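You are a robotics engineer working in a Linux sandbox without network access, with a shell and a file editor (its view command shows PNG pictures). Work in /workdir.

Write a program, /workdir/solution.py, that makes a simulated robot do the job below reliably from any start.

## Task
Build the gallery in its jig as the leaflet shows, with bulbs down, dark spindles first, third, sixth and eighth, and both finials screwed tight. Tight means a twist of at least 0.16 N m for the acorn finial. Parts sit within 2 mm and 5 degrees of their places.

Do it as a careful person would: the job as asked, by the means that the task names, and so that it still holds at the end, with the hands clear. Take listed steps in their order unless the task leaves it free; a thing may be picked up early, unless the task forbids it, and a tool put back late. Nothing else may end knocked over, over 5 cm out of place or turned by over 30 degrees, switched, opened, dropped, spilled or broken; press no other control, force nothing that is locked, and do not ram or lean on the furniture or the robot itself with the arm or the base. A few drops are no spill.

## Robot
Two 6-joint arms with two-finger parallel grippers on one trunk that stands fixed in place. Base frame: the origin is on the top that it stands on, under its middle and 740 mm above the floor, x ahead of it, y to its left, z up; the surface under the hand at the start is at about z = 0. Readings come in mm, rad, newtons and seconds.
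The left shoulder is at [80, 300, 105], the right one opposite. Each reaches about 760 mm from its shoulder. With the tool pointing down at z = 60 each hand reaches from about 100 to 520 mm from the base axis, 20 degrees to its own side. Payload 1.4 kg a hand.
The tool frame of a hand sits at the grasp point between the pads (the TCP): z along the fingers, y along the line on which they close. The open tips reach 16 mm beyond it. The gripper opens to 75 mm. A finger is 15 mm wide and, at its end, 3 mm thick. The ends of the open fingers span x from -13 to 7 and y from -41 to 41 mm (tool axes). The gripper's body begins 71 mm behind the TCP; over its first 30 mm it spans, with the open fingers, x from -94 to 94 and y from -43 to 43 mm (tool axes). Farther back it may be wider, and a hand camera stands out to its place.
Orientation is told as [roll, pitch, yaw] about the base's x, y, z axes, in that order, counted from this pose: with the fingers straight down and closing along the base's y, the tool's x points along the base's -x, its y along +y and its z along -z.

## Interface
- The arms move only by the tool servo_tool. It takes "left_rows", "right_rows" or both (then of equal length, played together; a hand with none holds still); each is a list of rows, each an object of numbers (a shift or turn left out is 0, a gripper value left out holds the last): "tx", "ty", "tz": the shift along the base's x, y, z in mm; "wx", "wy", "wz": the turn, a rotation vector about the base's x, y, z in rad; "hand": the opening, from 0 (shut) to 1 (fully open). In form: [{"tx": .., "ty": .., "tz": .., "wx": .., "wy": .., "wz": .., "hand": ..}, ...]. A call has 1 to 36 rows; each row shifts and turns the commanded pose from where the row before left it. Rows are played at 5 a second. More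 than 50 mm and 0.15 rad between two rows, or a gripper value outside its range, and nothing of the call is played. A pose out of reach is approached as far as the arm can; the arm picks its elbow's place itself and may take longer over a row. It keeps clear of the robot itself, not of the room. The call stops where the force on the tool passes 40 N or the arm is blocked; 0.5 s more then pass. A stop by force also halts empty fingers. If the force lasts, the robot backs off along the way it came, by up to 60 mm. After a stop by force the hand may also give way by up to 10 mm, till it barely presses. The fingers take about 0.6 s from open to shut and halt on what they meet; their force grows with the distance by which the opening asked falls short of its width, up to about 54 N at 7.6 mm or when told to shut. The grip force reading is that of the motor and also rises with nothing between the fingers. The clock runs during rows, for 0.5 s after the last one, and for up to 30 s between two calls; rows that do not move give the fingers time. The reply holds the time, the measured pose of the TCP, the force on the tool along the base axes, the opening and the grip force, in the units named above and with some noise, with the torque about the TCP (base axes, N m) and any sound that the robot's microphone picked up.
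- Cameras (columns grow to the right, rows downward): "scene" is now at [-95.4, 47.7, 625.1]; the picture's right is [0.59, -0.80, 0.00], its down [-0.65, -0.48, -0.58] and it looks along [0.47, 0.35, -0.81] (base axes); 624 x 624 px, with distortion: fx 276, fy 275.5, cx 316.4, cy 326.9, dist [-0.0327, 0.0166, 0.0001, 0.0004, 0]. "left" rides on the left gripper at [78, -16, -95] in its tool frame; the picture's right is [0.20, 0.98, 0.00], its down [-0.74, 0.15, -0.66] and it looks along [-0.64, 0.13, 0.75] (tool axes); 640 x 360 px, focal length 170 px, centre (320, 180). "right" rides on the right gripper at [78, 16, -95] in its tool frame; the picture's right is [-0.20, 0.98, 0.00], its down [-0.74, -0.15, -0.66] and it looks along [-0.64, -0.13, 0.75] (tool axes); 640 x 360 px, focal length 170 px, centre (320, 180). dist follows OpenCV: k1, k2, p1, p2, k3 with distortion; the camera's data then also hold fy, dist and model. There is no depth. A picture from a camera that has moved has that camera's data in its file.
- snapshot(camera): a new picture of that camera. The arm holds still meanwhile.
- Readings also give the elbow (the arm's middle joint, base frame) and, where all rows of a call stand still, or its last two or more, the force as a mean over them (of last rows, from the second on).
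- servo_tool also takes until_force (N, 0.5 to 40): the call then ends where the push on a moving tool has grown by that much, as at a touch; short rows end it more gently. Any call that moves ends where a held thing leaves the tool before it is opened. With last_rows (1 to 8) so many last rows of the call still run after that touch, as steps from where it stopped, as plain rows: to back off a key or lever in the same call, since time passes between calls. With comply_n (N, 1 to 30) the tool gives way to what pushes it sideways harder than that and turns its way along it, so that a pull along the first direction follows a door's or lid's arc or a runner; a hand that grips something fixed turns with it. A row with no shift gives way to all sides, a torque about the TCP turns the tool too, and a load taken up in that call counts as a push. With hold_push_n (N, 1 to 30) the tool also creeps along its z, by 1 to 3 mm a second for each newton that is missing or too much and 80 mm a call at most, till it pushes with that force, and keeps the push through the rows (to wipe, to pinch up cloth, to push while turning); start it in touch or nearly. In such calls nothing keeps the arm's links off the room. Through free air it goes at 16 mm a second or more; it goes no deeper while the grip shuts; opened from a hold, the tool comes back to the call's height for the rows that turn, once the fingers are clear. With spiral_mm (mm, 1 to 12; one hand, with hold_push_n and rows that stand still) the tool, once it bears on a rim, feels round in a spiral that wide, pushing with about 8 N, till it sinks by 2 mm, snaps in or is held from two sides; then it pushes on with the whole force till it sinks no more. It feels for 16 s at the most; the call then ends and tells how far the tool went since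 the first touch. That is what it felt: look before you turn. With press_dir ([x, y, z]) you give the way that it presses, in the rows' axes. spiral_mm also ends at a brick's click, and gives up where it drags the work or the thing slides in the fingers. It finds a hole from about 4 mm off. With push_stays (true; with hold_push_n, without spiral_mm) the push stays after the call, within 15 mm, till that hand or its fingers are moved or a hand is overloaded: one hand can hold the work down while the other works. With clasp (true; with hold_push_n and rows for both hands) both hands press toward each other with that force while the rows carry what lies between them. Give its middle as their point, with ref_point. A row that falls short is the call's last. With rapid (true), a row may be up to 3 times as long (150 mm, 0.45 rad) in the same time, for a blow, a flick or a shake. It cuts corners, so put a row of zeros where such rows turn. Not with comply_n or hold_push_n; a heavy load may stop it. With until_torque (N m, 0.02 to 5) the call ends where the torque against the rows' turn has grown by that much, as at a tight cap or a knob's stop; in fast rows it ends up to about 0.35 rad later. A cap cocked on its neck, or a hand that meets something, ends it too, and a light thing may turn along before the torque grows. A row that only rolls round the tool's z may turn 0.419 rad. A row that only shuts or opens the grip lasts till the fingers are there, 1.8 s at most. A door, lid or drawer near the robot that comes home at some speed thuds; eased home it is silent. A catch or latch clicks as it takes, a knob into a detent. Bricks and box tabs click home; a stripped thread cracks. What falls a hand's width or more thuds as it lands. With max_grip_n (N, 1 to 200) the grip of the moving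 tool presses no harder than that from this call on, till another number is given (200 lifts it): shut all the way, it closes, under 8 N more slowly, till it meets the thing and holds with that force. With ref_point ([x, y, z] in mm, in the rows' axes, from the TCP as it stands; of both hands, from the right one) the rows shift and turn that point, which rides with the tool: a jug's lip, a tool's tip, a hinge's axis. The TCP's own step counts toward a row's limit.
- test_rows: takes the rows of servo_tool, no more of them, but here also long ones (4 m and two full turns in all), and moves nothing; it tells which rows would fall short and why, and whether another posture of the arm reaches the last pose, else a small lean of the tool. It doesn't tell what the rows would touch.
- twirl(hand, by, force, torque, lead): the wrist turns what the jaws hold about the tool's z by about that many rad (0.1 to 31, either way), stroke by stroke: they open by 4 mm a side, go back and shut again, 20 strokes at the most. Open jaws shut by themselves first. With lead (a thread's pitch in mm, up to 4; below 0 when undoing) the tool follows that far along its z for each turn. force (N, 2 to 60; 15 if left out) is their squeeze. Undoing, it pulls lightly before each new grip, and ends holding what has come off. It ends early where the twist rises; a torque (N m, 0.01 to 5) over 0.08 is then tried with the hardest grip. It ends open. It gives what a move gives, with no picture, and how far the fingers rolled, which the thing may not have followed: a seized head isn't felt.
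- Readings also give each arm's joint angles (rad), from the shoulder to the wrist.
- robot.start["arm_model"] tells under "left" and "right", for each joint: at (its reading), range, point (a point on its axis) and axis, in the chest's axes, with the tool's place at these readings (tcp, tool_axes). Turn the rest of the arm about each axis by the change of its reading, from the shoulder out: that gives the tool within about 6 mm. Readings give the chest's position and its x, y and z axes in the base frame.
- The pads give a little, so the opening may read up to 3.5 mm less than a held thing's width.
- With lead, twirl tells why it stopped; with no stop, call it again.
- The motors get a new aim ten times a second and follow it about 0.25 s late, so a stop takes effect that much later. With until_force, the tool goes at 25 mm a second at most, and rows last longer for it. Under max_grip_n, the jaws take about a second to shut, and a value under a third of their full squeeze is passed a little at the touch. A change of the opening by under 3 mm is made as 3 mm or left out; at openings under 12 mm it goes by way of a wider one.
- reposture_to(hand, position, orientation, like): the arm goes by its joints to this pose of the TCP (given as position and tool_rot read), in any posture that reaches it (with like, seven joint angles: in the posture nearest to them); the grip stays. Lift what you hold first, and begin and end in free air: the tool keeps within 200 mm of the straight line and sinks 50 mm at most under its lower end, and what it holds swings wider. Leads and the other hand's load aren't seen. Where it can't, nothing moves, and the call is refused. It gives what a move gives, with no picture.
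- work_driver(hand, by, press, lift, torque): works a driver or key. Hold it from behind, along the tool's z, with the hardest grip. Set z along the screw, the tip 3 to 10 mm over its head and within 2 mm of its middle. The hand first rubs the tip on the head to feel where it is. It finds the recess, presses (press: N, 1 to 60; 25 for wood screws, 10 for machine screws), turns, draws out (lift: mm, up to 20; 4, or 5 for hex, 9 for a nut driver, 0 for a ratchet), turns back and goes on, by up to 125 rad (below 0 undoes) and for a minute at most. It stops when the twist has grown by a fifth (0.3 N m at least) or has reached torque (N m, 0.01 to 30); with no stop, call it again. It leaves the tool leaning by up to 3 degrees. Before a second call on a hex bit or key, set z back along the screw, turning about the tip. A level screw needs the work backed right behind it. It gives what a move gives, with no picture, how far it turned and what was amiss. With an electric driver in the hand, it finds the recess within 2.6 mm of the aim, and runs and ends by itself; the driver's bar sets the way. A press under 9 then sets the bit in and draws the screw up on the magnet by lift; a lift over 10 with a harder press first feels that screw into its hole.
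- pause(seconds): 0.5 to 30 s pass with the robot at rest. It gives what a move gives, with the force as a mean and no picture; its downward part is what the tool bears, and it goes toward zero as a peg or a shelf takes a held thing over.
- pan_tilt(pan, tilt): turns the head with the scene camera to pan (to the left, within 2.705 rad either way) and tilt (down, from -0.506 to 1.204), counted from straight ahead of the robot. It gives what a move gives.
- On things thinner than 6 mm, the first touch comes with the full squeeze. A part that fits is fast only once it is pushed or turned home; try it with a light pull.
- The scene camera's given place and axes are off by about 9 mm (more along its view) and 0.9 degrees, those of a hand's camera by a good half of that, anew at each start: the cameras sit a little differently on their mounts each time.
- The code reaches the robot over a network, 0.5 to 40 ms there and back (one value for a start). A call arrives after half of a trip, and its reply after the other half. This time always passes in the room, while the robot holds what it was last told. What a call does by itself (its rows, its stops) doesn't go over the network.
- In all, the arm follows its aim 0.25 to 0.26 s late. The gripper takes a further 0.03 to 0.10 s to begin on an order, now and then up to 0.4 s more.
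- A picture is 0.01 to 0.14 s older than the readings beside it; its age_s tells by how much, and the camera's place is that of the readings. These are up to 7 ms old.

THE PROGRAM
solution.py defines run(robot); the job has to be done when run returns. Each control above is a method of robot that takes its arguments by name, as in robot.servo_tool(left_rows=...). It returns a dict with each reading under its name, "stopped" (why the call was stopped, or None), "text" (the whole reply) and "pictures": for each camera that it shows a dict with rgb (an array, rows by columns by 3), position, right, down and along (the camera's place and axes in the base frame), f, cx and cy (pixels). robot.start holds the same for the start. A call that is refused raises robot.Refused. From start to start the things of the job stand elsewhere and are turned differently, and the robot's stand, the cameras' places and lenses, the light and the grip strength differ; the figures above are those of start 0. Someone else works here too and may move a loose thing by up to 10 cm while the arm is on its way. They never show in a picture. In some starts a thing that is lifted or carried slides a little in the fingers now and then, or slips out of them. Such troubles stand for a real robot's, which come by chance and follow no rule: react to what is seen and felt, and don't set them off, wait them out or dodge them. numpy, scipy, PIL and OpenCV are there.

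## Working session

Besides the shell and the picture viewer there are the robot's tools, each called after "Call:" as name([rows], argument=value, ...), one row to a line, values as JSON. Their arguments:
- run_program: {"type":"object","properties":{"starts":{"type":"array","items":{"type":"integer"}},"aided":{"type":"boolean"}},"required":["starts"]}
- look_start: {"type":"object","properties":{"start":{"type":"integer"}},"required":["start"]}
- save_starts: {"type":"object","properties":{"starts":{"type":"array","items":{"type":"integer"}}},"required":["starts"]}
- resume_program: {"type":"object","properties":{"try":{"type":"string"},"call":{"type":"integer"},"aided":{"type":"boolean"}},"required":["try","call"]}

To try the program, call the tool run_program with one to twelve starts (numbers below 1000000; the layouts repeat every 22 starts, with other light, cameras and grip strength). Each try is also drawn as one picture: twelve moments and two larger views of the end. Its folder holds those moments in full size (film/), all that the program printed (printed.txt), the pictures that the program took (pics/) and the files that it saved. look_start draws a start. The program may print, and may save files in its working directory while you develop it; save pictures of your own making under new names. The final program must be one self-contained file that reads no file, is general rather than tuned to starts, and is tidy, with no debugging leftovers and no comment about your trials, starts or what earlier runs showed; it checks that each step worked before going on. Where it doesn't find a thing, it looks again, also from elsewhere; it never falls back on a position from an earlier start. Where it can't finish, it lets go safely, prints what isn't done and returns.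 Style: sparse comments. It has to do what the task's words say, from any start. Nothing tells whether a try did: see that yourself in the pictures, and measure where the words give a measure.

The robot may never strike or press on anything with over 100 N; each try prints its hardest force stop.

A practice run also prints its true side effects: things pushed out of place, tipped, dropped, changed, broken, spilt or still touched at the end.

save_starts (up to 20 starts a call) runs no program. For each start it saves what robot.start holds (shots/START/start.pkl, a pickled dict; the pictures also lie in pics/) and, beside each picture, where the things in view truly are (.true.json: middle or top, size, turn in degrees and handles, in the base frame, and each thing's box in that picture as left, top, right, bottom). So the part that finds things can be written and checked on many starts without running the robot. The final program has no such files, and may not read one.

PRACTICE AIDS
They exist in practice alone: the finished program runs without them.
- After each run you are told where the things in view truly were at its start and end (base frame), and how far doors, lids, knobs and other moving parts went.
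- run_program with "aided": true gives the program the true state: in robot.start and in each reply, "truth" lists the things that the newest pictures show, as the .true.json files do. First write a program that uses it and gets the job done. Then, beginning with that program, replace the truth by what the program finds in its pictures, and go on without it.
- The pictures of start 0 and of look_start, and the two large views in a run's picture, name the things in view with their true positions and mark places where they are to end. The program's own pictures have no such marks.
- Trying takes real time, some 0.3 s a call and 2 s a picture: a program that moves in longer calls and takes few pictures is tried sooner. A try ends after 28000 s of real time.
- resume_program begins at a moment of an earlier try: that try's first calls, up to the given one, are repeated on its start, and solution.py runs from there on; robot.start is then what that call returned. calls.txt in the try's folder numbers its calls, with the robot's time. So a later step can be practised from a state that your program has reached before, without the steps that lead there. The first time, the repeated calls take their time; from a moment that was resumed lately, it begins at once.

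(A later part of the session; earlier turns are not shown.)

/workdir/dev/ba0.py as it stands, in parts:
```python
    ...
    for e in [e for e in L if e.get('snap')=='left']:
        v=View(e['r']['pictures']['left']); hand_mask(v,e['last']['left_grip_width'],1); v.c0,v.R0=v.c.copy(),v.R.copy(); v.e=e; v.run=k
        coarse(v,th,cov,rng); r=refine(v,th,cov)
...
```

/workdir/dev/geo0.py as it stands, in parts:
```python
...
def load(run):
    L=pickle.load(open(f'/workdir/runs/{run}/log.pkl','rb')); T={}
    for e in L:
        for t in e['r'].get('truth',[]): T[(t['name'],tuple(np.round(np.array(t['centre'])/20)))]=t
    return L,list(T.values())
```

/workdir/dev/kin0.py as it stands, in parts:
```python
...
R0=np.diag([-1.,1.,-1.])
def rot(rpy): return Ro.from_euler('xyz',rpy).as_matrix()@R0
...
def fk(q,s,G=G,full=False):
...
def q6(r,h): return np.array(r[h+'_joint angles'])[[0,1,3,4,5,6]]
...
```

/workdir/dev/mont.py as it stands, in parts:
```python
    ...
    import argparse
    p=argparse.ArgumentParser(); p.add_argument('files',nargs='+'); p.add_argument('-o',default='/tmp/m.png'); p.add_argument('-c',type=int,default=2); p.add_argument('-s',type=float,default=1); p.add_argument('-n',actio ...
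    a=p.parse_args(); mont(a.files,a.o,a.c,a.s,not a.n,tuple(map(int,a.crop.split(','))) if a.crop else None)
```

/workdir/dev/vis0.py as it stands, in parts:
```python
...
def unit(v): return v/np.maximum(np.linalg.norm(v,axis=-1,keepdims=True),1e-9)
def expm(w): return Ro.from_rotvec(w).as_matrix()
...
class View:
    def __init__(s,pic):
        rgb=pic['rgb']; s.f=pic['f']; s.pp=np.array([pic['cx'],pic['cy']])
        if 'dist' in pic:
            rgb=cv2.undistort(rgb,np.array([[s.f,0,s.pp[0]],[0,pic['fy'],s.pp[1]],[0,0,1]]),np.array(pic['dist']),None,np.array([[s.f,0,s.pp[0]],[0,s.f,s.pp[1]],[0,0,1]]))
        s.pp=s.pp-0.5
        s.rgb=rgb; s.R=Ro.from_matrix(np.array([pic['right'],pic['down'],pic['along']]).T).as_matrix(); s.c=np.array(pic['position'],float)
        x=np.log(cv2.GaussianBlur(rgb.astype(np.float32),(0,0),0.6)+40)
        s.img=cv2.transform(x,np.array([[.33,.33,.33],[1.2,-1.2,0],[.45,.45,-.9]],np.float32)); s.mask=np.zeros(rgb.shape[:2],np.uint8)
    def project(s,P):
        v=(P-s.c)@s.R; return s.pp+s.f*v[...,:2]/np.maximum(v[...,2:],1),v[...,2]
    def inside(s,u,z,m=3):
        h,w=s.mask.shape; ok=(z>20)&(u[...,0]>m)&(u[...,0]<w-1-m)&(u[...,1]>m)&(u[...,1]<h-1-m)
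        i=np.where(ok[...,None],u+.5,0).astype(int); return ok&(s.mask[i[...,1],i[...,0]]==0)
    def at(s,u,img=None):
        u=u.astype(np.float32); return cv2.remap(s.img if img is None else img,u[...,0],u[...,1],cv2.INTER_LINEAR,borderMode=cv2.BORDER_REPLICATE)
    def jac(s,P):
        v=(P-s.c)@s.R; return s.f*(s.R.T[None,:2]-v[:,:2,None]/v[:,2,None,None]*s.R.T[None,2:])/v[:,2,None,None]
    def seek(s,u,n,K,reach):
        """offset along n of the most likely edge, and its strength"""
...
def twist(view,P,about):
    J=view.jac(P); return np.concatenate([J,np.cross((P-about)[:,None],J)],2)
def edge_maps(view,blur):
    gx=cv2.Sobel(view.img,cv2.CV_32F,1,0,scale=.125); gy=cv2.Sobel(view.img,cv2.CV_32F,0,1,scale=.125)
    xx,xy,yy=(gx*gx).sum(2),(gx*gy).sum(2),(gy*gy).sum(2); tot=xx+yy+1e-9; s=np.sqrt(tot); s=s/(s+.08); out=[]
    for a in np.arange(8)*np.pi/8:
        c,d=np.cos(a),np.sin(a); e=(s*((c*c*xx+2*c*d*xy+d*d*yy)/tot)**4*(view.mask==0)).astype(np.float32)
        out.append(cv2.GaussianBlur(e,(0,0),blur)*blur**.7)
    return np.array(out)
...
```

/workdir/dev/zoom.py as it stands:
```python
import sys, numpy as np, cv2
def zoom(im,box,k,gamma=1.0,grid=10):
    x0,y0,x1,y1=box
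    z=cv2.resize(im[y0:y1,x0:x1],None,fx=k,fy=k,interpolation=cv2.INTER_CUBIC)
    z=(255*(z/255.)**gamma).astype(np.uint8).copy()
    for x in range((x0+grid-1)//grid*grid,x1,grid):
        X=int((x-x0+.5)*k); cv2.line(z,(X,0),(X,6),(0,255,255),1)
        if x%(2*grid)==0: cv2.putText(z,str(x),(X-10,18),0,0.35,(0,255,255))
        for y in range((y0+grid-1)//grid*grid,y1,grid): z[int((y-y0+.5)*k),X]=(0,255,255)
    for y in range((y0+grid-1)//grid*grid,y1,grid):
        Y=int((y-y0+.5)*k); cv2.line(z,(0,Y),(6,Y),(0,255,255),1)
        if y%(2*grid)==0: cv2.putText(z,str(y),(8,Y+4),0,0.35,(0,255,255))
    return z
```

```bash
cd /workdir; cat > dev/err0.py <<'EOF'
import sys; sys.path.insert(0,'/workdir/dev')
from geo0 import *
np.set_printoptions(precision=2,suppress=True,linewidth=220)
D=pickle.load(open('/tmp/ba.pkl','rb'))
def grav(q,s=1):
    p,R,P,A=fk(q,s,full=True); com=[(P[1]+P[2])/2,(P[2]+P[3])/2,(P[3]+P[4])/2,P[4]+R[:,2]*20,p+R@[-40,0,-85]]; m=[1.47,.98,.47,.4,.7]
    return np.array([sum(A[j]@np.cross(com[k]-P[j],[0,0,-9.81e-3*m[k]]) for k in range(5) if k+1>=j) for j in range(6)])
for run in (0,1):
    V=[v for v in D['views'] if v.run==run and v.inl>.55]; rows=[]
    for v in V:
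        q=q6(v.e['last'],'left'); p,R,P,A=fk(q,1,full=True); c=v.c0
        J=np.vstack([np.cross(A,c-P).T,A.T]); y=np.r_[v.c+[0,0,1.7]-v.c0,Ro.from_matrix(v.R@v.R0.T).as_rotvec()]
        M=np.block([[R,np.zeros((3,3))],[np.zeros((3,3)),R]])
        B=np.block([[np.eye(3),np.cross(np.eye(3),c-P[0]).T],[np.zeros((3,3)),np.eye(3)]])
        Lk=np.vstack([np.array([unit(P[2]-P[1]),unit(P[3]-P[2]),unit(P[4]-P[3])]).T,np.zeros((3,3))])
        rows.append(dict(q=q,J=J,y=y,M=M,B=B,g=grav(q),Lk=Lk,C=np.linalg.inv(v.H)))
    def fit(name,f):
        Hs=[f(r) for r in rows]; W=np.r_[[1]*3,[250]*3]; A=np.vstack([h*W[:,None] for h in Hs]); b=np.concatenate([r['y']*W for r in rows]); w=np.ones(len(b))
        for it in range(10):
            x=np.linalg.lstsq(np.vstack([A*w[:,None],np.eye(A.shape[1])*.02]),np.r_[b*w,np.zeros(A.shape[1])],rcond=None)[0]; res=(b-A@x); w=1/np.sqrt(1+res**2)
        res=res.reshape(-1,6); print(run,name,'rms',1.48*np.median(abs(res),0)*[1,1,1,4,4,4]); print('     ',x); return res/W
    mm=np.r_[[1]*3,[1e-3]*3]
    fit('off+mount',lambda r:np.c_[r['J']*1e-3,r['M']*mm])
    fit('+flex',lambda r:np.c_[r['J']*1e-3,r['M']*mm,(r['J']*r['g'])[:,1:]*1e-3])
    res=fit('+flex+sign',lambda r:np.c_[r['J']*1e-3,r['M']*mm,(r['J']*r['g'])[:,1:]*1e-3,(r['J']*np.tanh(r['g']/.05))[:,3:]*1e-3])
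    fit('+flex+base+links',lambda r:np.c_[r['J']*1e-3,r['M']*mm,(r['J']*r['g'])[:,1:]*1e-3,r['B']*mm,r['Lk']])
    res=fit('off+mount',lambda r:np.c_[r['J']*1e-3,r['M']*mm]); prev=rows[0]['q']
    if run==0:
      for r,e in list(zip(rows,res))[::1]:
        Wi=np.linalg.inv(r['C']+np.diag(np.r_[[.3]*3,[.001]*3]**2)); dq=np.linalg.solve(r['J'].T@Wi@r['J']+np.eye(6)*1e3,r['J'].T@Wi@e)
        print(r['q'],np.sign(np.round(r['q']-prev,2)).astype(int),r['g'][1:],(dq*1e3).round(0)); prev=r['q']
EOF
python3 dev/err0.py
```

```text
0 off+mount rms [ 1.59  0.76  0.84 15.57  3.45  2.5 ]
      [ 8.24  6.99 -4.72 12.34  8.69 -7.38  2.01 -1.63 -3.78 -1.11  4.16 14.94]
0 +flex rms [ 1.48  0.72  0.88 14.87  4.08  2.16]
      [  8.61   6.73 -11.67  16.78   9.23  -7.82   2.03  -1.65  -3.02  -1.2    3.86  14.16   0.     0.78  -2.33  26.01  33.49]
0 +flex+sign rms [ 1.64  0.68  0.98 14.48  3.47  1.88]
      [  8.42   7.15 -17.46  13.22   8.26  -7.98   2.18  -1.6   -2.68  -1.99   3.34  14.27   0.03   1.5   -2.79 -11.15   0.53   5.53   5.82  10.1 ]
0 +flex+base+links rms [0.29 0.41 0.35 1.23 1.37 2.21]
      [  0.15   8.08  -7.28  20.08   6.66 -13.16   2.37  -1.01  -2.73  -0.14   3.24  16.41   0.72   1.13   4.03  23.56  31.71   5.58  -2.63  -1.67   0.58 -17.28  -0.15   0.57   0.59  -0.11]
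0 off+mount rms [ 1.59  0.76  0.84 15.57  3.45  2.5 ]
      [ 8.24  6.99 -4.72 12.34  8.69 -7.38  2.01 -1.63 -3.78 -1.11  4.16 14.94]
[0.6  0.22 1.33 1.23 1.57 0.59] [0 0 0 0 0 0] [ 7.29  5.47  0.54  0.01 -0.01] [ -1.  11. -12.   6.   7.  -8.]
[0.6  0.22 1.33 1.24 1.57 0.6 ] [0 1 0 1 0 0] [ 7.33  5.45  0.53  0.01 -0.01] [-0.  9. -8.  2. 11. -5.]
[0.55 0.11 1.5  1.19 1.56 1.34] [-1 -1  1 -1 -1  1] [ 6.44  5.53  0.53  0.03 -0.01] [ -1.  12. -11.   5.   8.  -5.]
[0.55 0.01 1.65 1.14 1.55 1.95] [ 1 -1  1 -1  0  1] [ 5.63  5.59  0.55  0.03 -0.01] [-2.  8. -5.  1. 10. -4.]
[0.55 0.01 1.64 1.14 1.55 1.95] [ 0  0 -1  0  0  0] [ 5.63  5.59  0.56  0.03 -0.01] [-1.  7. -4.  0. 12. -2.]
[ 0.79  0.2   1.38  1.23  1.63 -0.79] [ 1  1 -1  1  1 -1] [ 7.12  5.47  0.52 -0.05  0.01] [ -4.  16. -18.  10.   8.  -5.]
[ 0.   -0.14  1.68  1.16  1.58  0.  ] [-1 -1  1 -1 -1  1] [ 4.36  5.57  0.66 -0.    0.  ] [ 3.  0. -0. -1.  2. -0.]
[ 0.   -0.14  1.68  1.16  1.57  0.  ] [0 0 0 0 0 0] [ 4.36  5.57  0.66 -0.    0.  ] [ 2. -1.  1. -1.  2. -0.]
[ 0.   -0.14  1.68  1.16  1.57  0.  ] [0 0 0 0 0 0] [ 4.36  5.57  0.66 -0.   -0.  ] [ 3.  1. -1. -1.  2. -0.]
[ 0.01 -0.15  1.68  1.16  1.58  0.  ] [ 0 -1  0  0  1  0] [ 4.32  5.57  0.67 -0.    0.  ] [-1. -0. -0. -0.  0. -0.]
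[ 0.   -0.15  1.68  1.16  1.57  0.  ] [ 0  0  0  0 -1  0] [ 4.32  5.57  0.67  0.   -0.  ] [ 2. -1.  1. -1.  1. -0.]
[ 0.   -0.15  1.68  1.16  1.57  0.  ] [0 0 0 0 0 0] [ 4.32  5.57  0.67 -0.    0.  ] [ 2. -1.  0. -1.  1.  0.]
[ 0.   -0.15  1.68  1.16  1.57  0.  ] [0 0 0 0 0 0] [ 4.32  5.57  0.67 -0.    0.  ] [ 1. -1.  0. -1.  1. -0.]
[ 0.   -0.15  1.68  1.16  1.57  0.  ] [0 0 0 0 0 0] [ 4.32  5.57  0.67 -0.    0.  ] [ 1. -0. -0. -0.  1.  0.]
[-1.27 -0.57  2.01  1.41  1.28 -1.34] [-1 -1  1  1 -1 -1] [0.63 5.2  0.44 0.15 0.01] [-10.  -5.  11.   4. -16.  -4.]
[-1.09  0.26  1.49  1.02  1.38 -1.48] [ 1  1 -1 -1  1 -1] [7.86 5.67 0.58 0.09 0.01] [ -6.   2.   5.   5. -15.   2.]
[-1.03  0.11  1.77  0.82  1.82 -1.16] [ 1 -1  1 -1  1  1] [ 6.69  5.75  0.67 -0.16  0.01] [ -6.   5.  -1.  13. -19.   3.]
[-1.03 -0.33  1.97  1.47  1.59 -1.04] [ 0 -1  1  1 -1  1] [ 2.31  5.05  0.02 -0.03  0.  ] [ -3.  -7.   9.   1. -17.   0.]
[-1.09  0.27  1.22  1.31  1.55 -0.5 ] [-1  1 -1 -1 -1  1] [7.66 5.36 0.52 0.   0.  ] [ -7.  -2.   8.   5. -15.  -1.]
[-0.97 -0.14  1.51  1.38  1.45 -0.77] [ 1 -1  1  1 -1 -1] [4.03 5.2  0.59 0.05 0.  ] [-16.  -4.   7.   4. -20.  -8.]
[-0.68 -0.52  2.15  1.23  1.39 -1.64] [ 1 -1  1 -1 -1 -1] [1.2  5.46 0.45 0.09 0.01] [ -0.  -7.   8.  -3. -11.   5.]
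[-0.98  0.63  0.92  1.39  1.69 -0.28] [-1  1 -1  1  1  1] [10.26  5.23  0.3  -0.08  0.  ] [ -5.  -4.  15.  -1. -16.  -1.]
[-1.19 -0.14  1.87  1.24  1.67  0.66] [-1 -1  1 -1 -1  1] [ 4.13  5.33  0.24 -0.05 -0.  ] [ -1.  -6.  12.   5. -15.  -0.]
[-1.28 -0.29  2.03  1.26  1.45  1.04] [-1 -1  1  1 -1  1] [ 2.87  5.3   0.22  0.1  -0.01] [  0. -10.  15.   2. -12.   3.]
[-0.79  0.47  1.19  1.4   1.64 -0.78] [ 1  1 -1  1  1 -1] [ 9.04  5.15  0.11 -0.06  0.  ] [ -4.   4.  -5.   8. -16.   1.]
[-1.05 -0.3   2.02  1.26  1.51  0.32] [-1 -1  1 -1 -1  1] [ 2.77  5.3   0.23  0.05 -0.  ] [ -7.  -5.  10.   2. -19.  -8.]
[-1.23 -0.08  1.84  1.28  1.55  0.99] [-1  1 -1  1  1  1] [ 4.58  5.24  0.15  0.04 -0.  ] [ -4.  -7.  12.   4. -18.  -2.]
[-0.51  0.02  1.4   1.46  1.49 -1.14] [ 1  1 -1  1 -1 -1] [5.28 5.12 0.42 0.02 0.01] [-1. -1. -2.  4. -8.  2.]
[-0.89 -0.12  1.84  1.24  1.69  0.42] [-1 -1  1 -1  1  1] [ 4.32  5.34  0.26 -0.07  0.  ] [ -4.  -5.   8.   2. -21.  -4.]
[-0.93  0.55  1.05  1.17  1.7   0.58] [-1  1 -1 -1  0  1] [ 9.96  5.54  0.56 -0.06 -0.  ] [ -2.   4.   2.   7. -16.   0.]
[-1.01  0.03  1.75  1.27  1.53  1.18] [-1 -1  1  1 -1  1] [ 5.49  5.23  0.13  0.05 -0.  ] [  2.  -6.  13.  -2. -12.   1.]
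[-0.64  0.14  1.57  1.2   1.92 -0.18] [ 1  1 -1 -1  1 -1] [ 6.62  5.39  0.32 -0.21  0.01] [ -7.  -3.   1.   6. -18.  -2.]
[-0.77  0.45  1.19  1.25  1.86  0.83] [-1  1 -1  1 -1  1] [ 9.08  5.4   0.38 -0.16  0.  ] [ -4.   1.  -0.   7. -16.  -2.]
[-0.19 -0.39  2.12  1.    1.67 -1.04] [ 1 -1  1 -1 -1 -1] [ 2.49  5.69  0.61 -0.08  0.01] [ 4.  1. -1.  0. -2.  6.]
[-0.61  0.14  1.38  1.24  1.73  1.13] [-1  1 -1  1  1  1] [ 6.66  5.47  0.59 -0.07 -0.01] [ 4.  3. -3.  9. -6.  4.]
[-0.21  0.09  1.51  1.37  1.38 -0.33] [ 1 -1  1  1 -1 -1] [ 5.97  5.24  0.25  0.11 -0.  ] [-2.  2. -4.  1. -2.  1.]
[-0.74  0.16  1.56  0.99  1.66  1.86] [-1  1  1 -1  1  1] [ 7.12  5.76  0.68 -0.03 -0.01] [-1. -1.  2.  7. -9.  2.]
[-0.27 -0.02  1.6   1.04  1.67  0.03] [ 1 -1  1  1  1 -1] [ 5.6   5.74  0.77 -0.05  0.  ] [-4. -2. -1.  4. -6.  0.]
[-0.05  0.21  1.5   1.18  1.52 -0.68] [ 1  1 -1  1 -1 -1] [7.22 5.44 0.37 0.01 0.  ] [  0.   6. -13.   8.   1.   2.]
[ 0.09  0.07  1.73  1.05  1.33 -1.03] [ 1 -1  1 -1 -1 -1] [6.12 5.55 0.46 0.13 0.  ] [  0.   7. -11.   5.   5.   1.]
[-0.09  0.14  1.46  1.29  1.49  0.8 ] [-1  1 -1  1  1  1] [ 6.58  5.37  0.38  0.07 -0.01] [ 3.  2. -5.  2. -0.  0.]
[-0.31 -0.18  1.93  1.08  1.76  1.77] [-1 -1  1 -1  1  1] [ 4.07  5.58  0.49 -0.09 -0.01] [ 4.  0.  1.  2. -7.  4.]
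[ 0.67  0.36  1.24  1.48  1.51 -1.93] [ 1  1 -1  1 -1 -1] [8.1  5.1  0.12 0.02 0.  ] [ -1.  20. -28.  15.   9.  -0.]
[-0.04  0.07  1.56  1.3   1.56  1.05] [-1 -1  1 -1  1  1] [ 5.91  5.33  0.32  0.03 -0.01] [ 5.  3. -6.  3.  2.  3.]
[ 0.59 -0.19  1.62  1.43  1.75 -1.12] [ 1 -1  1  1  1 -1] [ 3.57  5.16  0.43 -0.13  0.01] [ 0.  8. -4. -1.  5.  1.]
[ 0.4   0.12  1.61  1.17  1.73 -0.26] [-1  1 -1 -1 -1  1] [ 6.42  5.44  0.36 -0.11  0.01] [  2.  10. -14.   7.   4.  -3.]
[ 0.57  0.08  1.51  1.14  1.71 -0.73] [ 1 -1 -1 -1 -1 -1] [ 6.25  5.6   0.63 -0.1   0.01] [ -0.  13. -15.   9.   7.  -3.]
[ 0.62  0.25  1.29  1.2   1.35 -0.88] [ 1  1 -1  1 -1 -1] [7.6  5.52 0.61 0.11 0.  ] [ -2.  15. -20.  11.  12.  -3.]
[ 0.89 -0.6   2.21  1.19  1.4  -1.78] [ 1 -1  1 -1  1 -1] [0.76 5.54 0.54 0.08 0.01] [-1. 15. -1. -7. 13. -3.]
[0.17 0.03 1.72 1.06 1.97 1.18] [-1  1 -1 -1  1  1] [ 5.82  5.58  0.49 -0.21 -0.  ] [ -3.   6. -11.   8.  -4.  -1.]
[ 0.36 -0.1   1.8   1.11  1.93  0.67] [ 1 -1  1  1 -1 -1] [ 4.72  5.55  0.49 -0.2   0.  ] [ 0.  5. -3. -1.  4. -0.]
[ 0.86 -0.02  1.55  1.33  1.71 -1.1 ] [ 1  1 -1  1 -1 -1] [ 5.15  5.33  0.43 -0.11  0.01] [ -2.  14. -10.   3.   9.  -3.]
[ 0.36 -0.31  1.9   1.3   1.38  1.05] [-1 -1  1 -1 -1  1] [ 2.78  5.35  0.38  0.14 -0.01] [ 7. -0.  4. -9. 12.  4.]
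[0.66 0.09 1.39 1.32 1.66 0.  ] [ 1  1 -1  1  1 -1] [ 6.1   5.33  0.51 -0.05  0.  ] [ -1.  10. -11.   4.   9.  -3.]
[0.48 0.3  1.42 1.41 1.57 0.71] [-1  1  1  1 -1  1] [ 7.56  5.07 -0.    0.02 -0.  ] [ -1.  10. -14.   2.   8.  -4.]
[ 0.84 -0.06  1.76  1.02  1.62 -0.62] [ 1 -1  1 -1  1 -1] [ 5.18  5.7   0.63 -0.04  0.01] [ -2.  14. -10.   4.  10.  -7.]
[ 0.87 -0.03  1.79  1.24  1.47 -0.53] [ 1  1  1  1 -1  1] [ 5.03  5.29  0.2   0.05 -0.  ] [ -5.  14. -10.   2.  12.  -5.]
1 off+mount rms [ 1.36  2.75  1.1  18.71  3.56  2.97]
      [  4.19 -15.56  25.31 -22.53  26.79   8.91  -1.53  -7.22   1.14   8.09  -6.82  -7.02]
1 +flex rms [ 1.12  2.94  0.97 13.78  8.41  2.98]
      [  2.25 -29.96  23.05 -17.96  25.23   7.41  -2.03  -7.54   2.25   7.81  -6.45  -6.9    2.85   0.09   2.09  -7.28  28.29]
1 +flex+sign rms [ 1.13  3.02  0.96 11.82  8.61  2.1 ]
      [  2.21 -26.6   15.47  -4.3   24.67   7.25  -1.87  -7.48   2.93   6.48  -8.97  -6.63   2.64   0.68   5.08  32.81   1.04 -10.31  -2.2   21.  ]
1 +flex+base+links rms [0.67 0.45 0.57 1.29 1.94 2.63]
      [  4.57   3.09   5.73 -16.63  32.05  10.52  -1.96  -7.18   2.52   6.58  -2.57  -8.73   0.6    1.49   0.78  18.39  17.25   0.63  -1.95  -1.55  -2.44 -18.23  -4.57   0.21  -0.01  -0.92]
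1 off+mount rms [ 1.36  2.75  1.1  18.71  3.56  2.97]
      [  4.19 -15.56  25.31 -22.53  26.79   8.91  -1.53  -7.22   1.14   8.09  -6.82  -7.02]
```

```bash
cd /workdir; python3 - <<'EOF'
s=open('dev/err0.py').read()
s=s[:s.index("    fit('off+mount'")]
s+='''    prev=rows[0]['q']; sg=np.zeros(6)
    for r in rows:
        d=r['q']-prev; sg=np.where(abs(d)>.02,np.sign(d),sg); r['sg']=sg; prev=r['q']
    base=lambda r:np.c_[r['J']*1e-3,r['M']*mm,r['B']*mm]
    fit('base',base)
    fit('base+flex',lambda r:np.c_[base(r),(r['J']*r['g'])[:,1:]*1e-3])
    fit('base+flex+dir',lambda r:np.c_[base(r),(r['J']*r['g'])[:,1:]*1e-3,r['J']*r['sg']*1e-3])
    fit('base+flex+gsign',lambda r:np.c_[base(r),(r['J']*r['g'])[:,1:]*1e-3,(r['J']*np.tanh(r['g']/.03))[:,3:]*1e-3])
    fit('base+flex+scale',lambda r:np.c_[base(r),(r['J']*r['g'])[:,1:]*1e-3,r['J']*r['q']*1e-3])
    fit('base+flex+trunk',lambda r:np.c_[base(r),(r['J']*r['g'])[:,1:]*1e-3,r['B'][:,3:5]*r['g'][1]*np.array([np.sin(r['q'][0]),np.cos(r['q'][0])])*1e-3])
    res=fit('base+flex',lambda r:np.c_[base(r),(r['J']*r['g'])[:,1:]*1e-3])
    if run==1:
      for r,e in list(zip(rows,res))[8::1]:
        Wi=np.linalg.inv(r['C']+np.diag(np.r_[[.2]*3,[.0005]*3]**2)); dq=np.linalg.solve(r['J'].T@Wi@r['J']+np.eye(6)*1e4,r['J'].T@Wi@e)
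        print(r['sg'].astype(int),r['g'][3:],(dq*1e3).round(0),(e*[1,1,1,1e3,1e3,1e3]).round(1))
'''
open('dev/err1.py','w').write(s)
EOF
python3 dev/err1.py
```

```text
0 base rms [0.44 0.46 0.39 1.81 1.68 2.54]
      [  0.05  15.95  -5.06  21.78   6.55 -13.69   2.26  -1.07  -4.39  -0.07   3.26  16.19   5.47  -2.66  -2.52   0.54 -17.02  -0.05]
0 base+flex rms [0.31 0.37 0.39 1.19 1.4  2.22]
      [  0.16   9.58  -7.21  17.65   6.69 -12.97   2.34  -1.01  -2.71  -0.14   3.27  16.58   5.65  -2.59  -0.37   0.55 -17.4   -0.16   0.71   1.24   4.68  23.56  30.97]
0 base+flex+dir rms [0.33 0.39 0.39 1.3  1.55 1.4 ]
      [  0.13   9.69  -5.72  19.51   6.66 -12.94   2.22  -1.04  -2.7    0.05   3.05  16.57   5.59  -2.59  -0.79   0.54 -17.4   -0.13   0.79   0.54   4.46  21.5    1.48  -0.83  -0.1    0.36  -0.19  -0.58  -0.63]
0 base+flex+gsign rms [0.31 0.36 0.38 1.39 1.3  1.58]
      [  0.15   9.87  -7.06  15.5    6.59 -13.13   2.41  -1.02  -2.53  -0.19   3.31  16.64   5.62  -2.57  -0.22   0.58 -17.35  -0.15   0.69   1.13   3.85  21.35  -0.07   2.78   0.24   5.04]
0 base+flex+scale rms [0.33 0.38 0.43 1.2  1.46 1.6 ]
      [  0.11  11.74  -9.42  19.87  15.21 -13.     2.4   -1.02  -2.58  -0.12   3.19  16.64   5.53  -2.59  -0.61   0.64 -17.34  -0.11   0.47   0.65   4.88  14.68   7.85  -0.39   2.9    1.84  -0.58  -5.49  -0.86]
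0 base+flex+trunk rms [0.31 0.41 0.32 1.18 1.43 2.24]
      [  0.19   8.58  -7.63  19.43   6.78 -13.23   2.36  -1.03  -2.7   -0.15   3.24  16.29   5.6   -2.63  -0.66   0.46 -17.63  -0.19  -0.17   1.27   4.34  23.9   31.06   0.81   0.89]
0 base+flex rms [0.31 0.37 0.39 1.19 1.4  2.22]
      [  0.16   9.58  -7.21  17.65   6.69 -12.97   2.34  -1.01  -2.71  -0.14   3.27  16.58   5.65  -2.59  -0.37   0.55 -17.4   -0.16   0.71   1.24   4.68  23.56  30.97]
1 base rms [0.57 0.46 0.61 1.95 2.43 2.41]
      [  4.61   7.27   9.93 -13.92  32.61  10.22  -1.99  -7.27   0.98   6.89  -2.86  -8.92   0.54  -2.06  -2.67  -3.   -18.22  -4.61]
1 base+flex rms [0.72 0.4  0.55 1.29 1.96 2.63]
      [  4.6    2.29   4.43 -16.26  32.05  10.49  -1.96  -7.19   2.15   6.55  -2.6   -8.83   0.62  -1.92  -0.93  -2.44 -18.21  -4.6    0.66   1.73   1.36  17.84  17.26]
1 base+flex+dir rms [0.68 0.35 0.56 1.28 1.88 1.11]
      [  4.88   2.42   3.07 -13.91  32.12  10.78  -2.3   -7.12   2.06   6.52  -2.99  -8.82   0.59  -1.88  -1.55  -2.33 -18.18  -4.88   0.69   1.59   0.8   17.55 -12.23  -1.93  -0.07   0.12  -0.24  -0.2   -0.18]
1 base+flex+gsign rms [0.74 0.45 0.56 1.05 1.86 2.17]
      [  4.63   2.51   4.05 -20.18  32.07  10.44  -1.9   -7.2    2.32   6.63  -2.57  -8.8    0.62  -1.91  -0.82  -2.4  -18.23  -4.63   0.65   1.72   0.61  12.68  -0.06   4.57   0.65   3.76]
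1 base+flex+scale rms [0.71 0.39 0.56 1.37 2.1  1.82]
      [  4.38   7.76   2.03 -12.78  30.44  10.39  -1.87  -7.19   2.27   6.62  -2.43  -8.73   0.37  -1.99  -1.07  -2.33 -18.19  -4.38  -0.13   1.57   0.73  20.2   -3.65  -1.2    6.24   0.54  -1.83   0.98  -1.25]
1 base+flex+trunk rms [0.59 0.52 0.61 1.22 2.14 2.56]
      [  4.51   0.81   7.8  -16.67  31.81  10.67  -2.01  -7.13   1.96   6.64  -2.36  -8.55   0.63  -1.92  -0.97  -2.21 -16.35  -4.51   0.51   1.3    1.01  17.09  16.12   0.34  -0.27]
1 base+flex rms [0.72 0.4  0.55 1.29 1.96 2.63]
      [  4.6    2.29   4.43 -16.26  32.05  10.49  -1.96  -7.19   2.15   6.55  -2.6   -8.83   0.62  -1.92  -0.93  -2.44 -18.21  -4.6    0.66   1.73   1.36  17.84  17.26]
[-1 -1  1  1 -1 -1] [0.44 0.15 0.01] [ 3.  0.  1. -1. -0.  1.] [ 0.6  0.2 -0.2 -0.5 -0.4 -2.6]
[ 1  1 -1 -1  1 -1] [0.59 0.09 0.01] [-2.  2. -5.  4. -1. -1.] [-0.4  0.5  0.6 -1.2  0.1  0.8]
[ 1  1 -1  1  1 -1] [0.12 0.02 0.  ] [-0. -0.  1. -1. -3.  1.] [ 0.  -0.1 -0.5 -1.2 -2.6  0.7]
[-1 -1  1 -1  1  1] [ 0.56 -0.02  0.01] [ 4.  6. -8.  6.  0.  0.] [ 1.6  0.6  0.5 -3.1  1.7 -3.6]
[ 1 -1  1 -1  1 -1] [ 0.67 -0.16  0.01] [ 1. -0.  0.  1.  4.  2.] [ 0.  -0.5  0.4  0.8  2.6  1.9]
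[ 1 -1  1  1 -1  1] [ 0.02 -0.03  0.  ] [ 5. -2.  2. -2.  1.  2.] [ 0.6 -0.3 -0.4  1.5 -0.2 -2.3]
[-1  1 -1 -1 -1  1] [0.52 0.01 0.  ] [ 3.  4. -6.  4. -0. -1.] [ 1.1  0.3  0.4 -2.7  1.4 -4.3]
[-1 -1  1  1 -1  1] [ 0.76  0.06 -0.01] [ -5.  10. -12.   9.  -3.  -2.] [ -0.7   2.9   3.1 -12.5  -1.3   2.1]
[ 1  1 -1  1 -1 -1] [0.59 0.06 0.  ] [-3.  1. -4.  4. -0. -0.] [-0.6  0.   0.9 -1.4  0.4  2.1]
[ 1 -1  1 -1 -1 -1] [0.46 0.09 0.01] [ 6. -1. -2.  2.  4.  7.] [ 0.2 -1.1  0.8  1.2  2.3  1.3]
[-1  1 -1 -1  1  1] [ 0.47  0.01 -0.  ] [ 4.  1. -2. -0.  5.  1.] [ 1.2 -0.2 -0.1  2.7  3.6 -1.7]
[ 1 -1  1  1 -1 -1] [ 0.11  0.04 -0.  ] [-2.  3. -3.  2.  1. -0.] [-0.1  0.6  0.2 -0.7  1.2  1.2]
[ 1  1 -1  1  1 -1] [ 0.3  -0.08  0.  ] [-1. -1.  0. -2.  1.  1.] [-0.1  0.2  0.   2.4 -0.8  1.6]
[-1 -1  1 -1  1  1] [ 0.24 -0.05 -0.  ] [ 5.  0. -1.  1.  3.  2.] [ 0.8 -0.6  0.   0.2  2.4 -2.4]
[-1 -1  1 -1 -1  1] [ 0.21  0.1  -0.01] [ 2. -1.  1. -1.  2. -1.] [ 0.1 -0.5 -0.4  1.3  2.1 -2.8]
[ 1  1 -1  1  1 -1] [ 0.11 -0.06  0.  ] [-2.  0.  0. -1. -1. -1.] [-0.5  0.6 -0.3 -0.8 -1.1  1.5]
[-1 -1  1 -1 -1  1] [ 0.23  0.05 -0.  ] [ 3.  3. -3.  3.  2.  1.] [ 0.6 -0.1  0.5 -1.9  3.4 -1.8]
[-1  1 -1  1  1  1] [ 0.14  0.04 -0.  ] [ 2. -1. -0.  1.  0.  0.] [ 0.3 -0.6  0.3  0.5  0.2 -2.3]
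[ 1 -1 -1  1  1 -1] [ 0.46 -0.06  0.01] [-2. -1. -1.  2. -1. -0.] [-0.5 -0.2  0.4 -0.6 -0.8  0.9]
[-1 -1  1  1  1  1] [ 0.38 -0.14  0.  ] [-1.  3. -4.  3. -3. -4.] [-0.3  0.3  0.9 -4.  -0.4 -3.4]
[ 1  1 -1 -1 -1  1] [ 0.71  0.05 -0.01] [ -0.   7. -11.   7.   2.  -1.] [ 0.4  1.1  0.8 -1.5  4.1  0.2]
[ 1 -1  1  1 -1 -1] [0.42 0.03 0.01] [-1. -1.  0. -0. -0.  2.] [-0.4 -0.2  0.1 -0.4 -1.   2.4]
[-1 -1  1 -1  1  1] [ 0.25 -0.07  0.  ] [ 1.  6. -5.  4. -1. -0.] [ 0.6  0.4  0.6 -4.6  2.1 -1.1]
[-1  1 -1  1 -1  1] [ 0.14  0.05 -0.  ] [ 2. -0. -1.  1. -0. -1.] [ 0.1 -0.6  0.2 -0.4  0.2 -2.6]
[ 1  1 -1 -1  1 -1] [ 0.33 -0.22  0.01] [-4. -2. -1.  1. -3. -3.] [-1.1  0.7  0.6 -1.6 -1.3  0.9]
[ 1 -1  1  1 -1 -1] [ 0.12  0.04 -0.  ] [-1. -0.  2. -3.  0.  1.] [ 0.1  0.  -0.5  0.4 -0.8  1.7]
[ 1 -1  1 -1  1 -1] [ 0.61 -0.08  0.01] [ 0.  4. -3.  1.  0.  2.] [ 0.5 -0.1  0.  -1.2  2.4  2.1]
[-1 -1 -1  1 -1  1] [ 0.61  0.01 -0.01] [-0.  1. -3.  2. -2. -2.] [-0.1  0.   0.6 -1.2  0.7 -2.4]
[ 1  1 -1  1  1 -1] [ 0.33 -0.19  0.01] [ 2.  2. -1.  0.  1.  3.] [ 0.2 -0.6  0.   0.7 -0.2  1.1]
[ 1  1 -1  1 -1 -1] [ 0.03 -0.02  0.  ] [ 0. -1.  1. -2.  0.  3.] [-0.5 -0.1 -0.2 -0.7 -1.9  3.1]
[ 1 -1 -1  1  1 -1] [ 0.44 -0.13  0.01] [-1. -0.  1. -2. -1.  2.] [-0.2  0.2 -0.5 -1.7  0.1  3.6]
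[ 1 -1  1 -1 -1 -1] [0.53 0.08 0.01] [ 1.  1. -1. -2.  2.  6.] [-0.2  0.1  0.1 -0.4 -0.5  4.8]
[-1  1 -1 -1  1  1] [ 0.66  0.01 -0.01] [ 3.  2. -1. -2.  1. -1.] [ 0.2 -0.4 -0.3  1.1 -1.2 -3.3]
[ 1  1 -1  1 -1 -1] [0.5  0.03 0.01] [-0.  2. -1.  0.  2.  4.] [-0.1  0.   0.1  0.9  0.2  4.9]
[ 1  1 -1  1  1  1] [ 0.45 -0.11  0.01] [-2.  3. -3.  1. -1.  1.] [ 0.5 -0.2  0.  -0.1  1.4  1.8]
[-1 -1  1 -1 -1  1] [ 0.44  0.18 -0.01] [-0.  3. -1. -1. -1. -1.] [ 0.7 -0.3 -0.1 -0.   1.3 -0.8]
[-1  1 -1  1  1  1] [ 0.38  0.15 -0.01] [-3.  1.  0. -1. -2. -3.] [ 0.5  0.4 -0.  -1.4  0.7  0.1]
[ 1  1 -1  1  1 -1] [ 0.51 -0.05  0.  ] [-1. -0.  2. -2. -0.  1.] [ 0.1  0.  -0.5 -0.9 -0.3  1.7]
[ 1 -1  1 -1 -1 -1] [ 0.64 -0.04  0.01] [-2.  4. -3.  1.  0.  0.] [ 0.7 -0.2 -0.   1.5  1.4  2.4]
[-1 -1 -1  1 -1  1] [ 0.3  -0.   -0.01] [-4.  2. -2.  1. -2. -4.] [ 0.5  0.7  0.2 -0.9  1.4 -0.3]
[ 1  1  1 -1 -1 -1] [ 0.19  0.05 -0.  ] [ 2.  2. -1. -1.  2.  3.] [-0.1 -0.8 -0.2  1.4 -1.1  1.3]
[-1  1 -1  1  1  1] [ 0.33 -0.14  0.  ] [ 2.  1.  0. -2.  1. -1.] [-0.2 -0.6 -0.5 -0.1 -1.2 -3.5]
```

```bash
cd /workdir; cat > dev/fing0.py <<'EOF'
import sys; sys.path.insert(0,'/workdir/dev')
from geo0 import *
from zoom import zoom
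from scipy.optimize import least_squares
np.set_printoptions(precision=2,suppress=True,linewidth=220)
pics=[]; ms={1:[],-1:[]}
for k,run in enumerate(('006_start6','006_start3')):
    L,_=load(run)
    for e in L:
        if e.get('snap')=='left':
            pics.append((k,1,e['last']['left_grip_width'],e['r']['pictures']['left']))
            c=e['r']['pictures']['left']; R=rot(e['last']['left_tool_rot']); ms[1].append(np.r_[R.T@(c['position']-e['last']['left_position']),R.T@c['right'],R.T@c['down'],R.T@c['along']])
print(np.round(np.mean(ms[1],0),4).tolist())
n=2
for st in range(40):
    p=pickle.load(open(f'/workdir/shots/{st}/start.pkl','rb'))
    for h,s in (('left',1),('right',-1)): pics.append((n,s,75.,p['pictures'][h])); n+=1
m=np.mean(ms[1],0); C0=Ro.from_matrix(m[3:].reshape(3,3).T).as_matrix(); c0=m[:3]
def nominal(s): 
    F=np.diag([1,s,1.]); return c0*[1,s,1],F@C0@np.diag([s,1,1.])
V=np.array([(6,0,16),(5.5,2.2,16),(6,6,-6),(8,24,-51),(-11,0,16),(-20,0,0),(-50,4,-60),(6,4,-51)],float)
SEG=[(1,2,0),(2,3,0),(4,5,1),(5,6,1),(0,7,2),(0,1,3)]
M=np.zeros((n,6)); M[0]=[2.3,-3,-2.7,0,.003,0]; M[1]=[-2,-5,2.2,.0065,-.0026,0]
views=[View(p[3]) for p in pics]
def pts(V,w,s,cy):
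    P=[];T=[]
    for t in (-1,1):
        for a,b,kind in SEG:
            inner=t*cy<w/2+1
            if kind==1 and not t*cy<w/2-5 or kind==2 and t*cy<w/2+3: continue
            if kind in(1,2) and w<12: continue
            A,B=V[a]*[1,t,1]+[0,t*w/2,0],V[b]*[1,t,1]+[0,t*w/2,0]; fr=np.linspace(.12,.88,8) if kind!=3 else [.5]
            if (a,b)==(5,6): fr=np.linspace(.05,.6,8)
            for f in fr: P.append(A+(B-A)*f); T.append(B-A)
    return np.array(P),unit(np.array(T))
def setcam(v,k,s):
    c,C=nominal(s); v.c=c+M[k,:3]; v.R=expm(M[k,3:])@C
# coarse start
rng=np.random.default_rng(0)
for v,(k,s,w,_) in zip(views,pics):
    if k<2: continue
    setcam(v,k,s); P,T=pts(V,w,s,v.c[1]); u,_=v.project(P); nn=unit((np.cross(T,P-v.c)@v.R)[:,:2]); J=-twist(v,P,v.c); b=np.round(np.arctan2(nn[:,1],nn[:,0])/np.pi*8).astype(int)%8
    sg=np.r_[3,3,3,.006,.006,.006]; D=rng.normal(size=(3000,6))*sg
    for i,bl in enumerate((2,1.5,1)):
        E=edge_maps(v,bl); U=u+(D@J.reshape(-1,6).T).reshape(len(D),-1,2)+.5; sc=E[b,np.clip(U[...,1],0,359).astype(int),U[...,0].astype(int)].mean(1)-.003*((D/sg)**2).sum(1)
        best=D[np.argsort(-sc)[:30]]; D=np.repeat(best,30,0); D=D+rng.normal(size=D.shape)*sg*.25*.6**i
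    M[k]=best[0]
nv=V.size; N=nv+6*n; V0=V.copy(); sv=np.full(V.shape,6.); sv[0,1]=sv[4,1]=.3; sv[0,2]=sv[1,2]=sv[4,2]=.2; sv[2,2]=3; sv[3,2]=sv[5,2]=sv[6,2]=sv[7,2]=.5
sm=np.tile(np.r_[3,3,3,.006,.006,.006],(n,1)); M0=np.zeros((n,6)); M0[:2]=M[:2]; sm[:2]=[.4,3,.4,.001,.001,.01]
for it,reach in enumerate((5,4,3,3,2.5,2,2,1.5,1.5,1.5)):
    sg=np.r_[sv.ravel(),sm.ravel()]; H=np.diag(1/sg**2); g=-np.r_[(V-V0).ravel(),(M-M0).ravel()]/sg**2; R=[]
    for v,(k,s,w,_) in zip(views,pics):
        setcam(v,k,s); P,T=pts(V,w,s,v.c[1]); u,_=v.project(P); nn=unit((np.cross(T,P-v.c)@v.R)[:,:2]); d,e=v.seek(u,nn,np.zeros(len(u)),reach)
        J3=(nn[:,:,None]*v.jac(P)).sum(1); J=np.zeros((len(P),nv+6)); J[:,nv:]=-(nn[:,:,None]*twist(v,P,v.c)).sum(1)
        for j in range(nv):
            V2=V.copy(); V2.flat[j]+=1; J[:,j]=((pts(V2,w,s,v.c[1])[0]-P)*J3).sum(1)
        W=(e>.03)*e/(e+.1)/(1+(d/(reach*.3))**2)/.5**2*(.1 if k<2 and w>74 else 1); ix=np.r_[:nv,nv+6*k:nv+6*k+6]
        H[np.ix_(ix,ix)]+=J.T@(W[:,None]*J); g[ix]+=J.T@(W*d); R.append(np.median(abs(d)))
    dx=np.linalg.solve(H,g); V+=dx[:nv].reshape(V.shape); M+=dx[nv:].reshape(n,6)
print(np.mean(R)); print(V); print(M[:2]*[1,1,1,1e3,1e3,1e3]); print(M[2::2].mean(0),M[3::2].mean(0),M[2:].std(0)*[1,1,1,1e3,1e3,1e3])
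ims=[]
for i in (9,13,-1):
    v=views[i]; k,s,w,_=pics[i]; P,T=pts(V,w,s,v.c[1]); u,_=v.project(P); z=zoom(v.rgb,(180,130,470,300),3,.7)
    for a in u: cv2.circle(z,tuple((((a-[180,130])+.5)*3*16).astype(int)),16,(255,0,255),-1,cv2.LINE_AA,4)
    ims.append(z)
cv2.imwrite('/tmp/m.png',np.hstack(ims[::2])[...,::-1])
EOF
python3 dev/fing0.py
cat > /tmp/t.py <<'EOF'
import sys; sys.path.insert(0,'/workdir/dev')
from geo0 import *
D=pickle.load(open('/tmp/ba.pkl','rb'))
gx,gy=np.meshgrid(np.arange(800,-200,-2.),np.arange(1050,-500,-2.),indexing='ij'); P=np.stack([gx,gy,gx*0-1.7],-1); out=[]
for run in (0,1):
    st=[]
    for v in [v for v in D['views'] if v.run==run and v.inl>.55][8:]:
        u,z=v.project(P); im=v.at(u,v.rgb).astype(np.float32); im[~v.inside(u,z)]=np.nan; st.append(im)
    im=np.nan_to_num(np.nanmedian(st,0)).astype(np.uint8).copy()
    for x in range(-200,801,100): cv2.putText(im,str(x),(0,(800-x)//2+4),0,.35,(0,255,255)); im[min((800-x)//2,499),::4]=(0,255,255)
    for y in range(-400,1001,100): cv2.putText(im,str(y),((1050-y)//2-10,10),0,.35,(0,255,255)); im[::4,(1050-y)//2]=(0,255,255)
    out.append(im)
cv2.imwrite('/tmp/m2.png',np.hstack(out)[...,::-1])
import json,glob
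print({(t['name'],t.get('tilt')) for f in glob.glob('/workdir/shots/*/pics/*true.json') for t in json.load(open(f))['things']})
EOF
python3 /tmp/t.py 2>&1 | tail -1
```

```text
[77.878, -16.1228, -94.8499, 0.2033, 0.9791, -0.0001, -0.7385, 0.1532, -0.6566, -0.6428, 0.1336, 0.7543]
0.2333109053421746
[[  3.58  -0.58  15.86]
 [  6.04   2.53  15.87]
 [  6.5    7.48 -12.75]
 [  6.65  23.5  -51.  ]
 [ -2.23   0.03  15.99]
 [-16.8    0.22   0.47]
 [-69.66   3.75 -59.88]
 [  6.46   3.16 -51.  ]]
[[ 2.32 -3.2  -3.49  1.18  2.73  0.23]
 [-1.24 -6.2   3.07  8.15 -1.62  2.68]]
[-0.46  0.15  0.02  0.   -0.    0.  ] [-0.58  0.31  1.12  0.   -0.    0.  ] [4.2  3.23 4.57 4.54 2.99 2.82]
{('gallery leaflet', 0), ('acorn finial', 90), ('acorn finial', 110), ('right gallery parts board', 0), ('end post', 90), ('gallery foot rail', 0), ('gallery top rail', 0), ('dark spindle', 0), ('left gallery parts board', 0), ('pale spindle', 0), ('acorn finial', 26), ('acorn finial', 0), ('end post', 0), ('gallery jig', 0), ('acorn finial', 109)}
```

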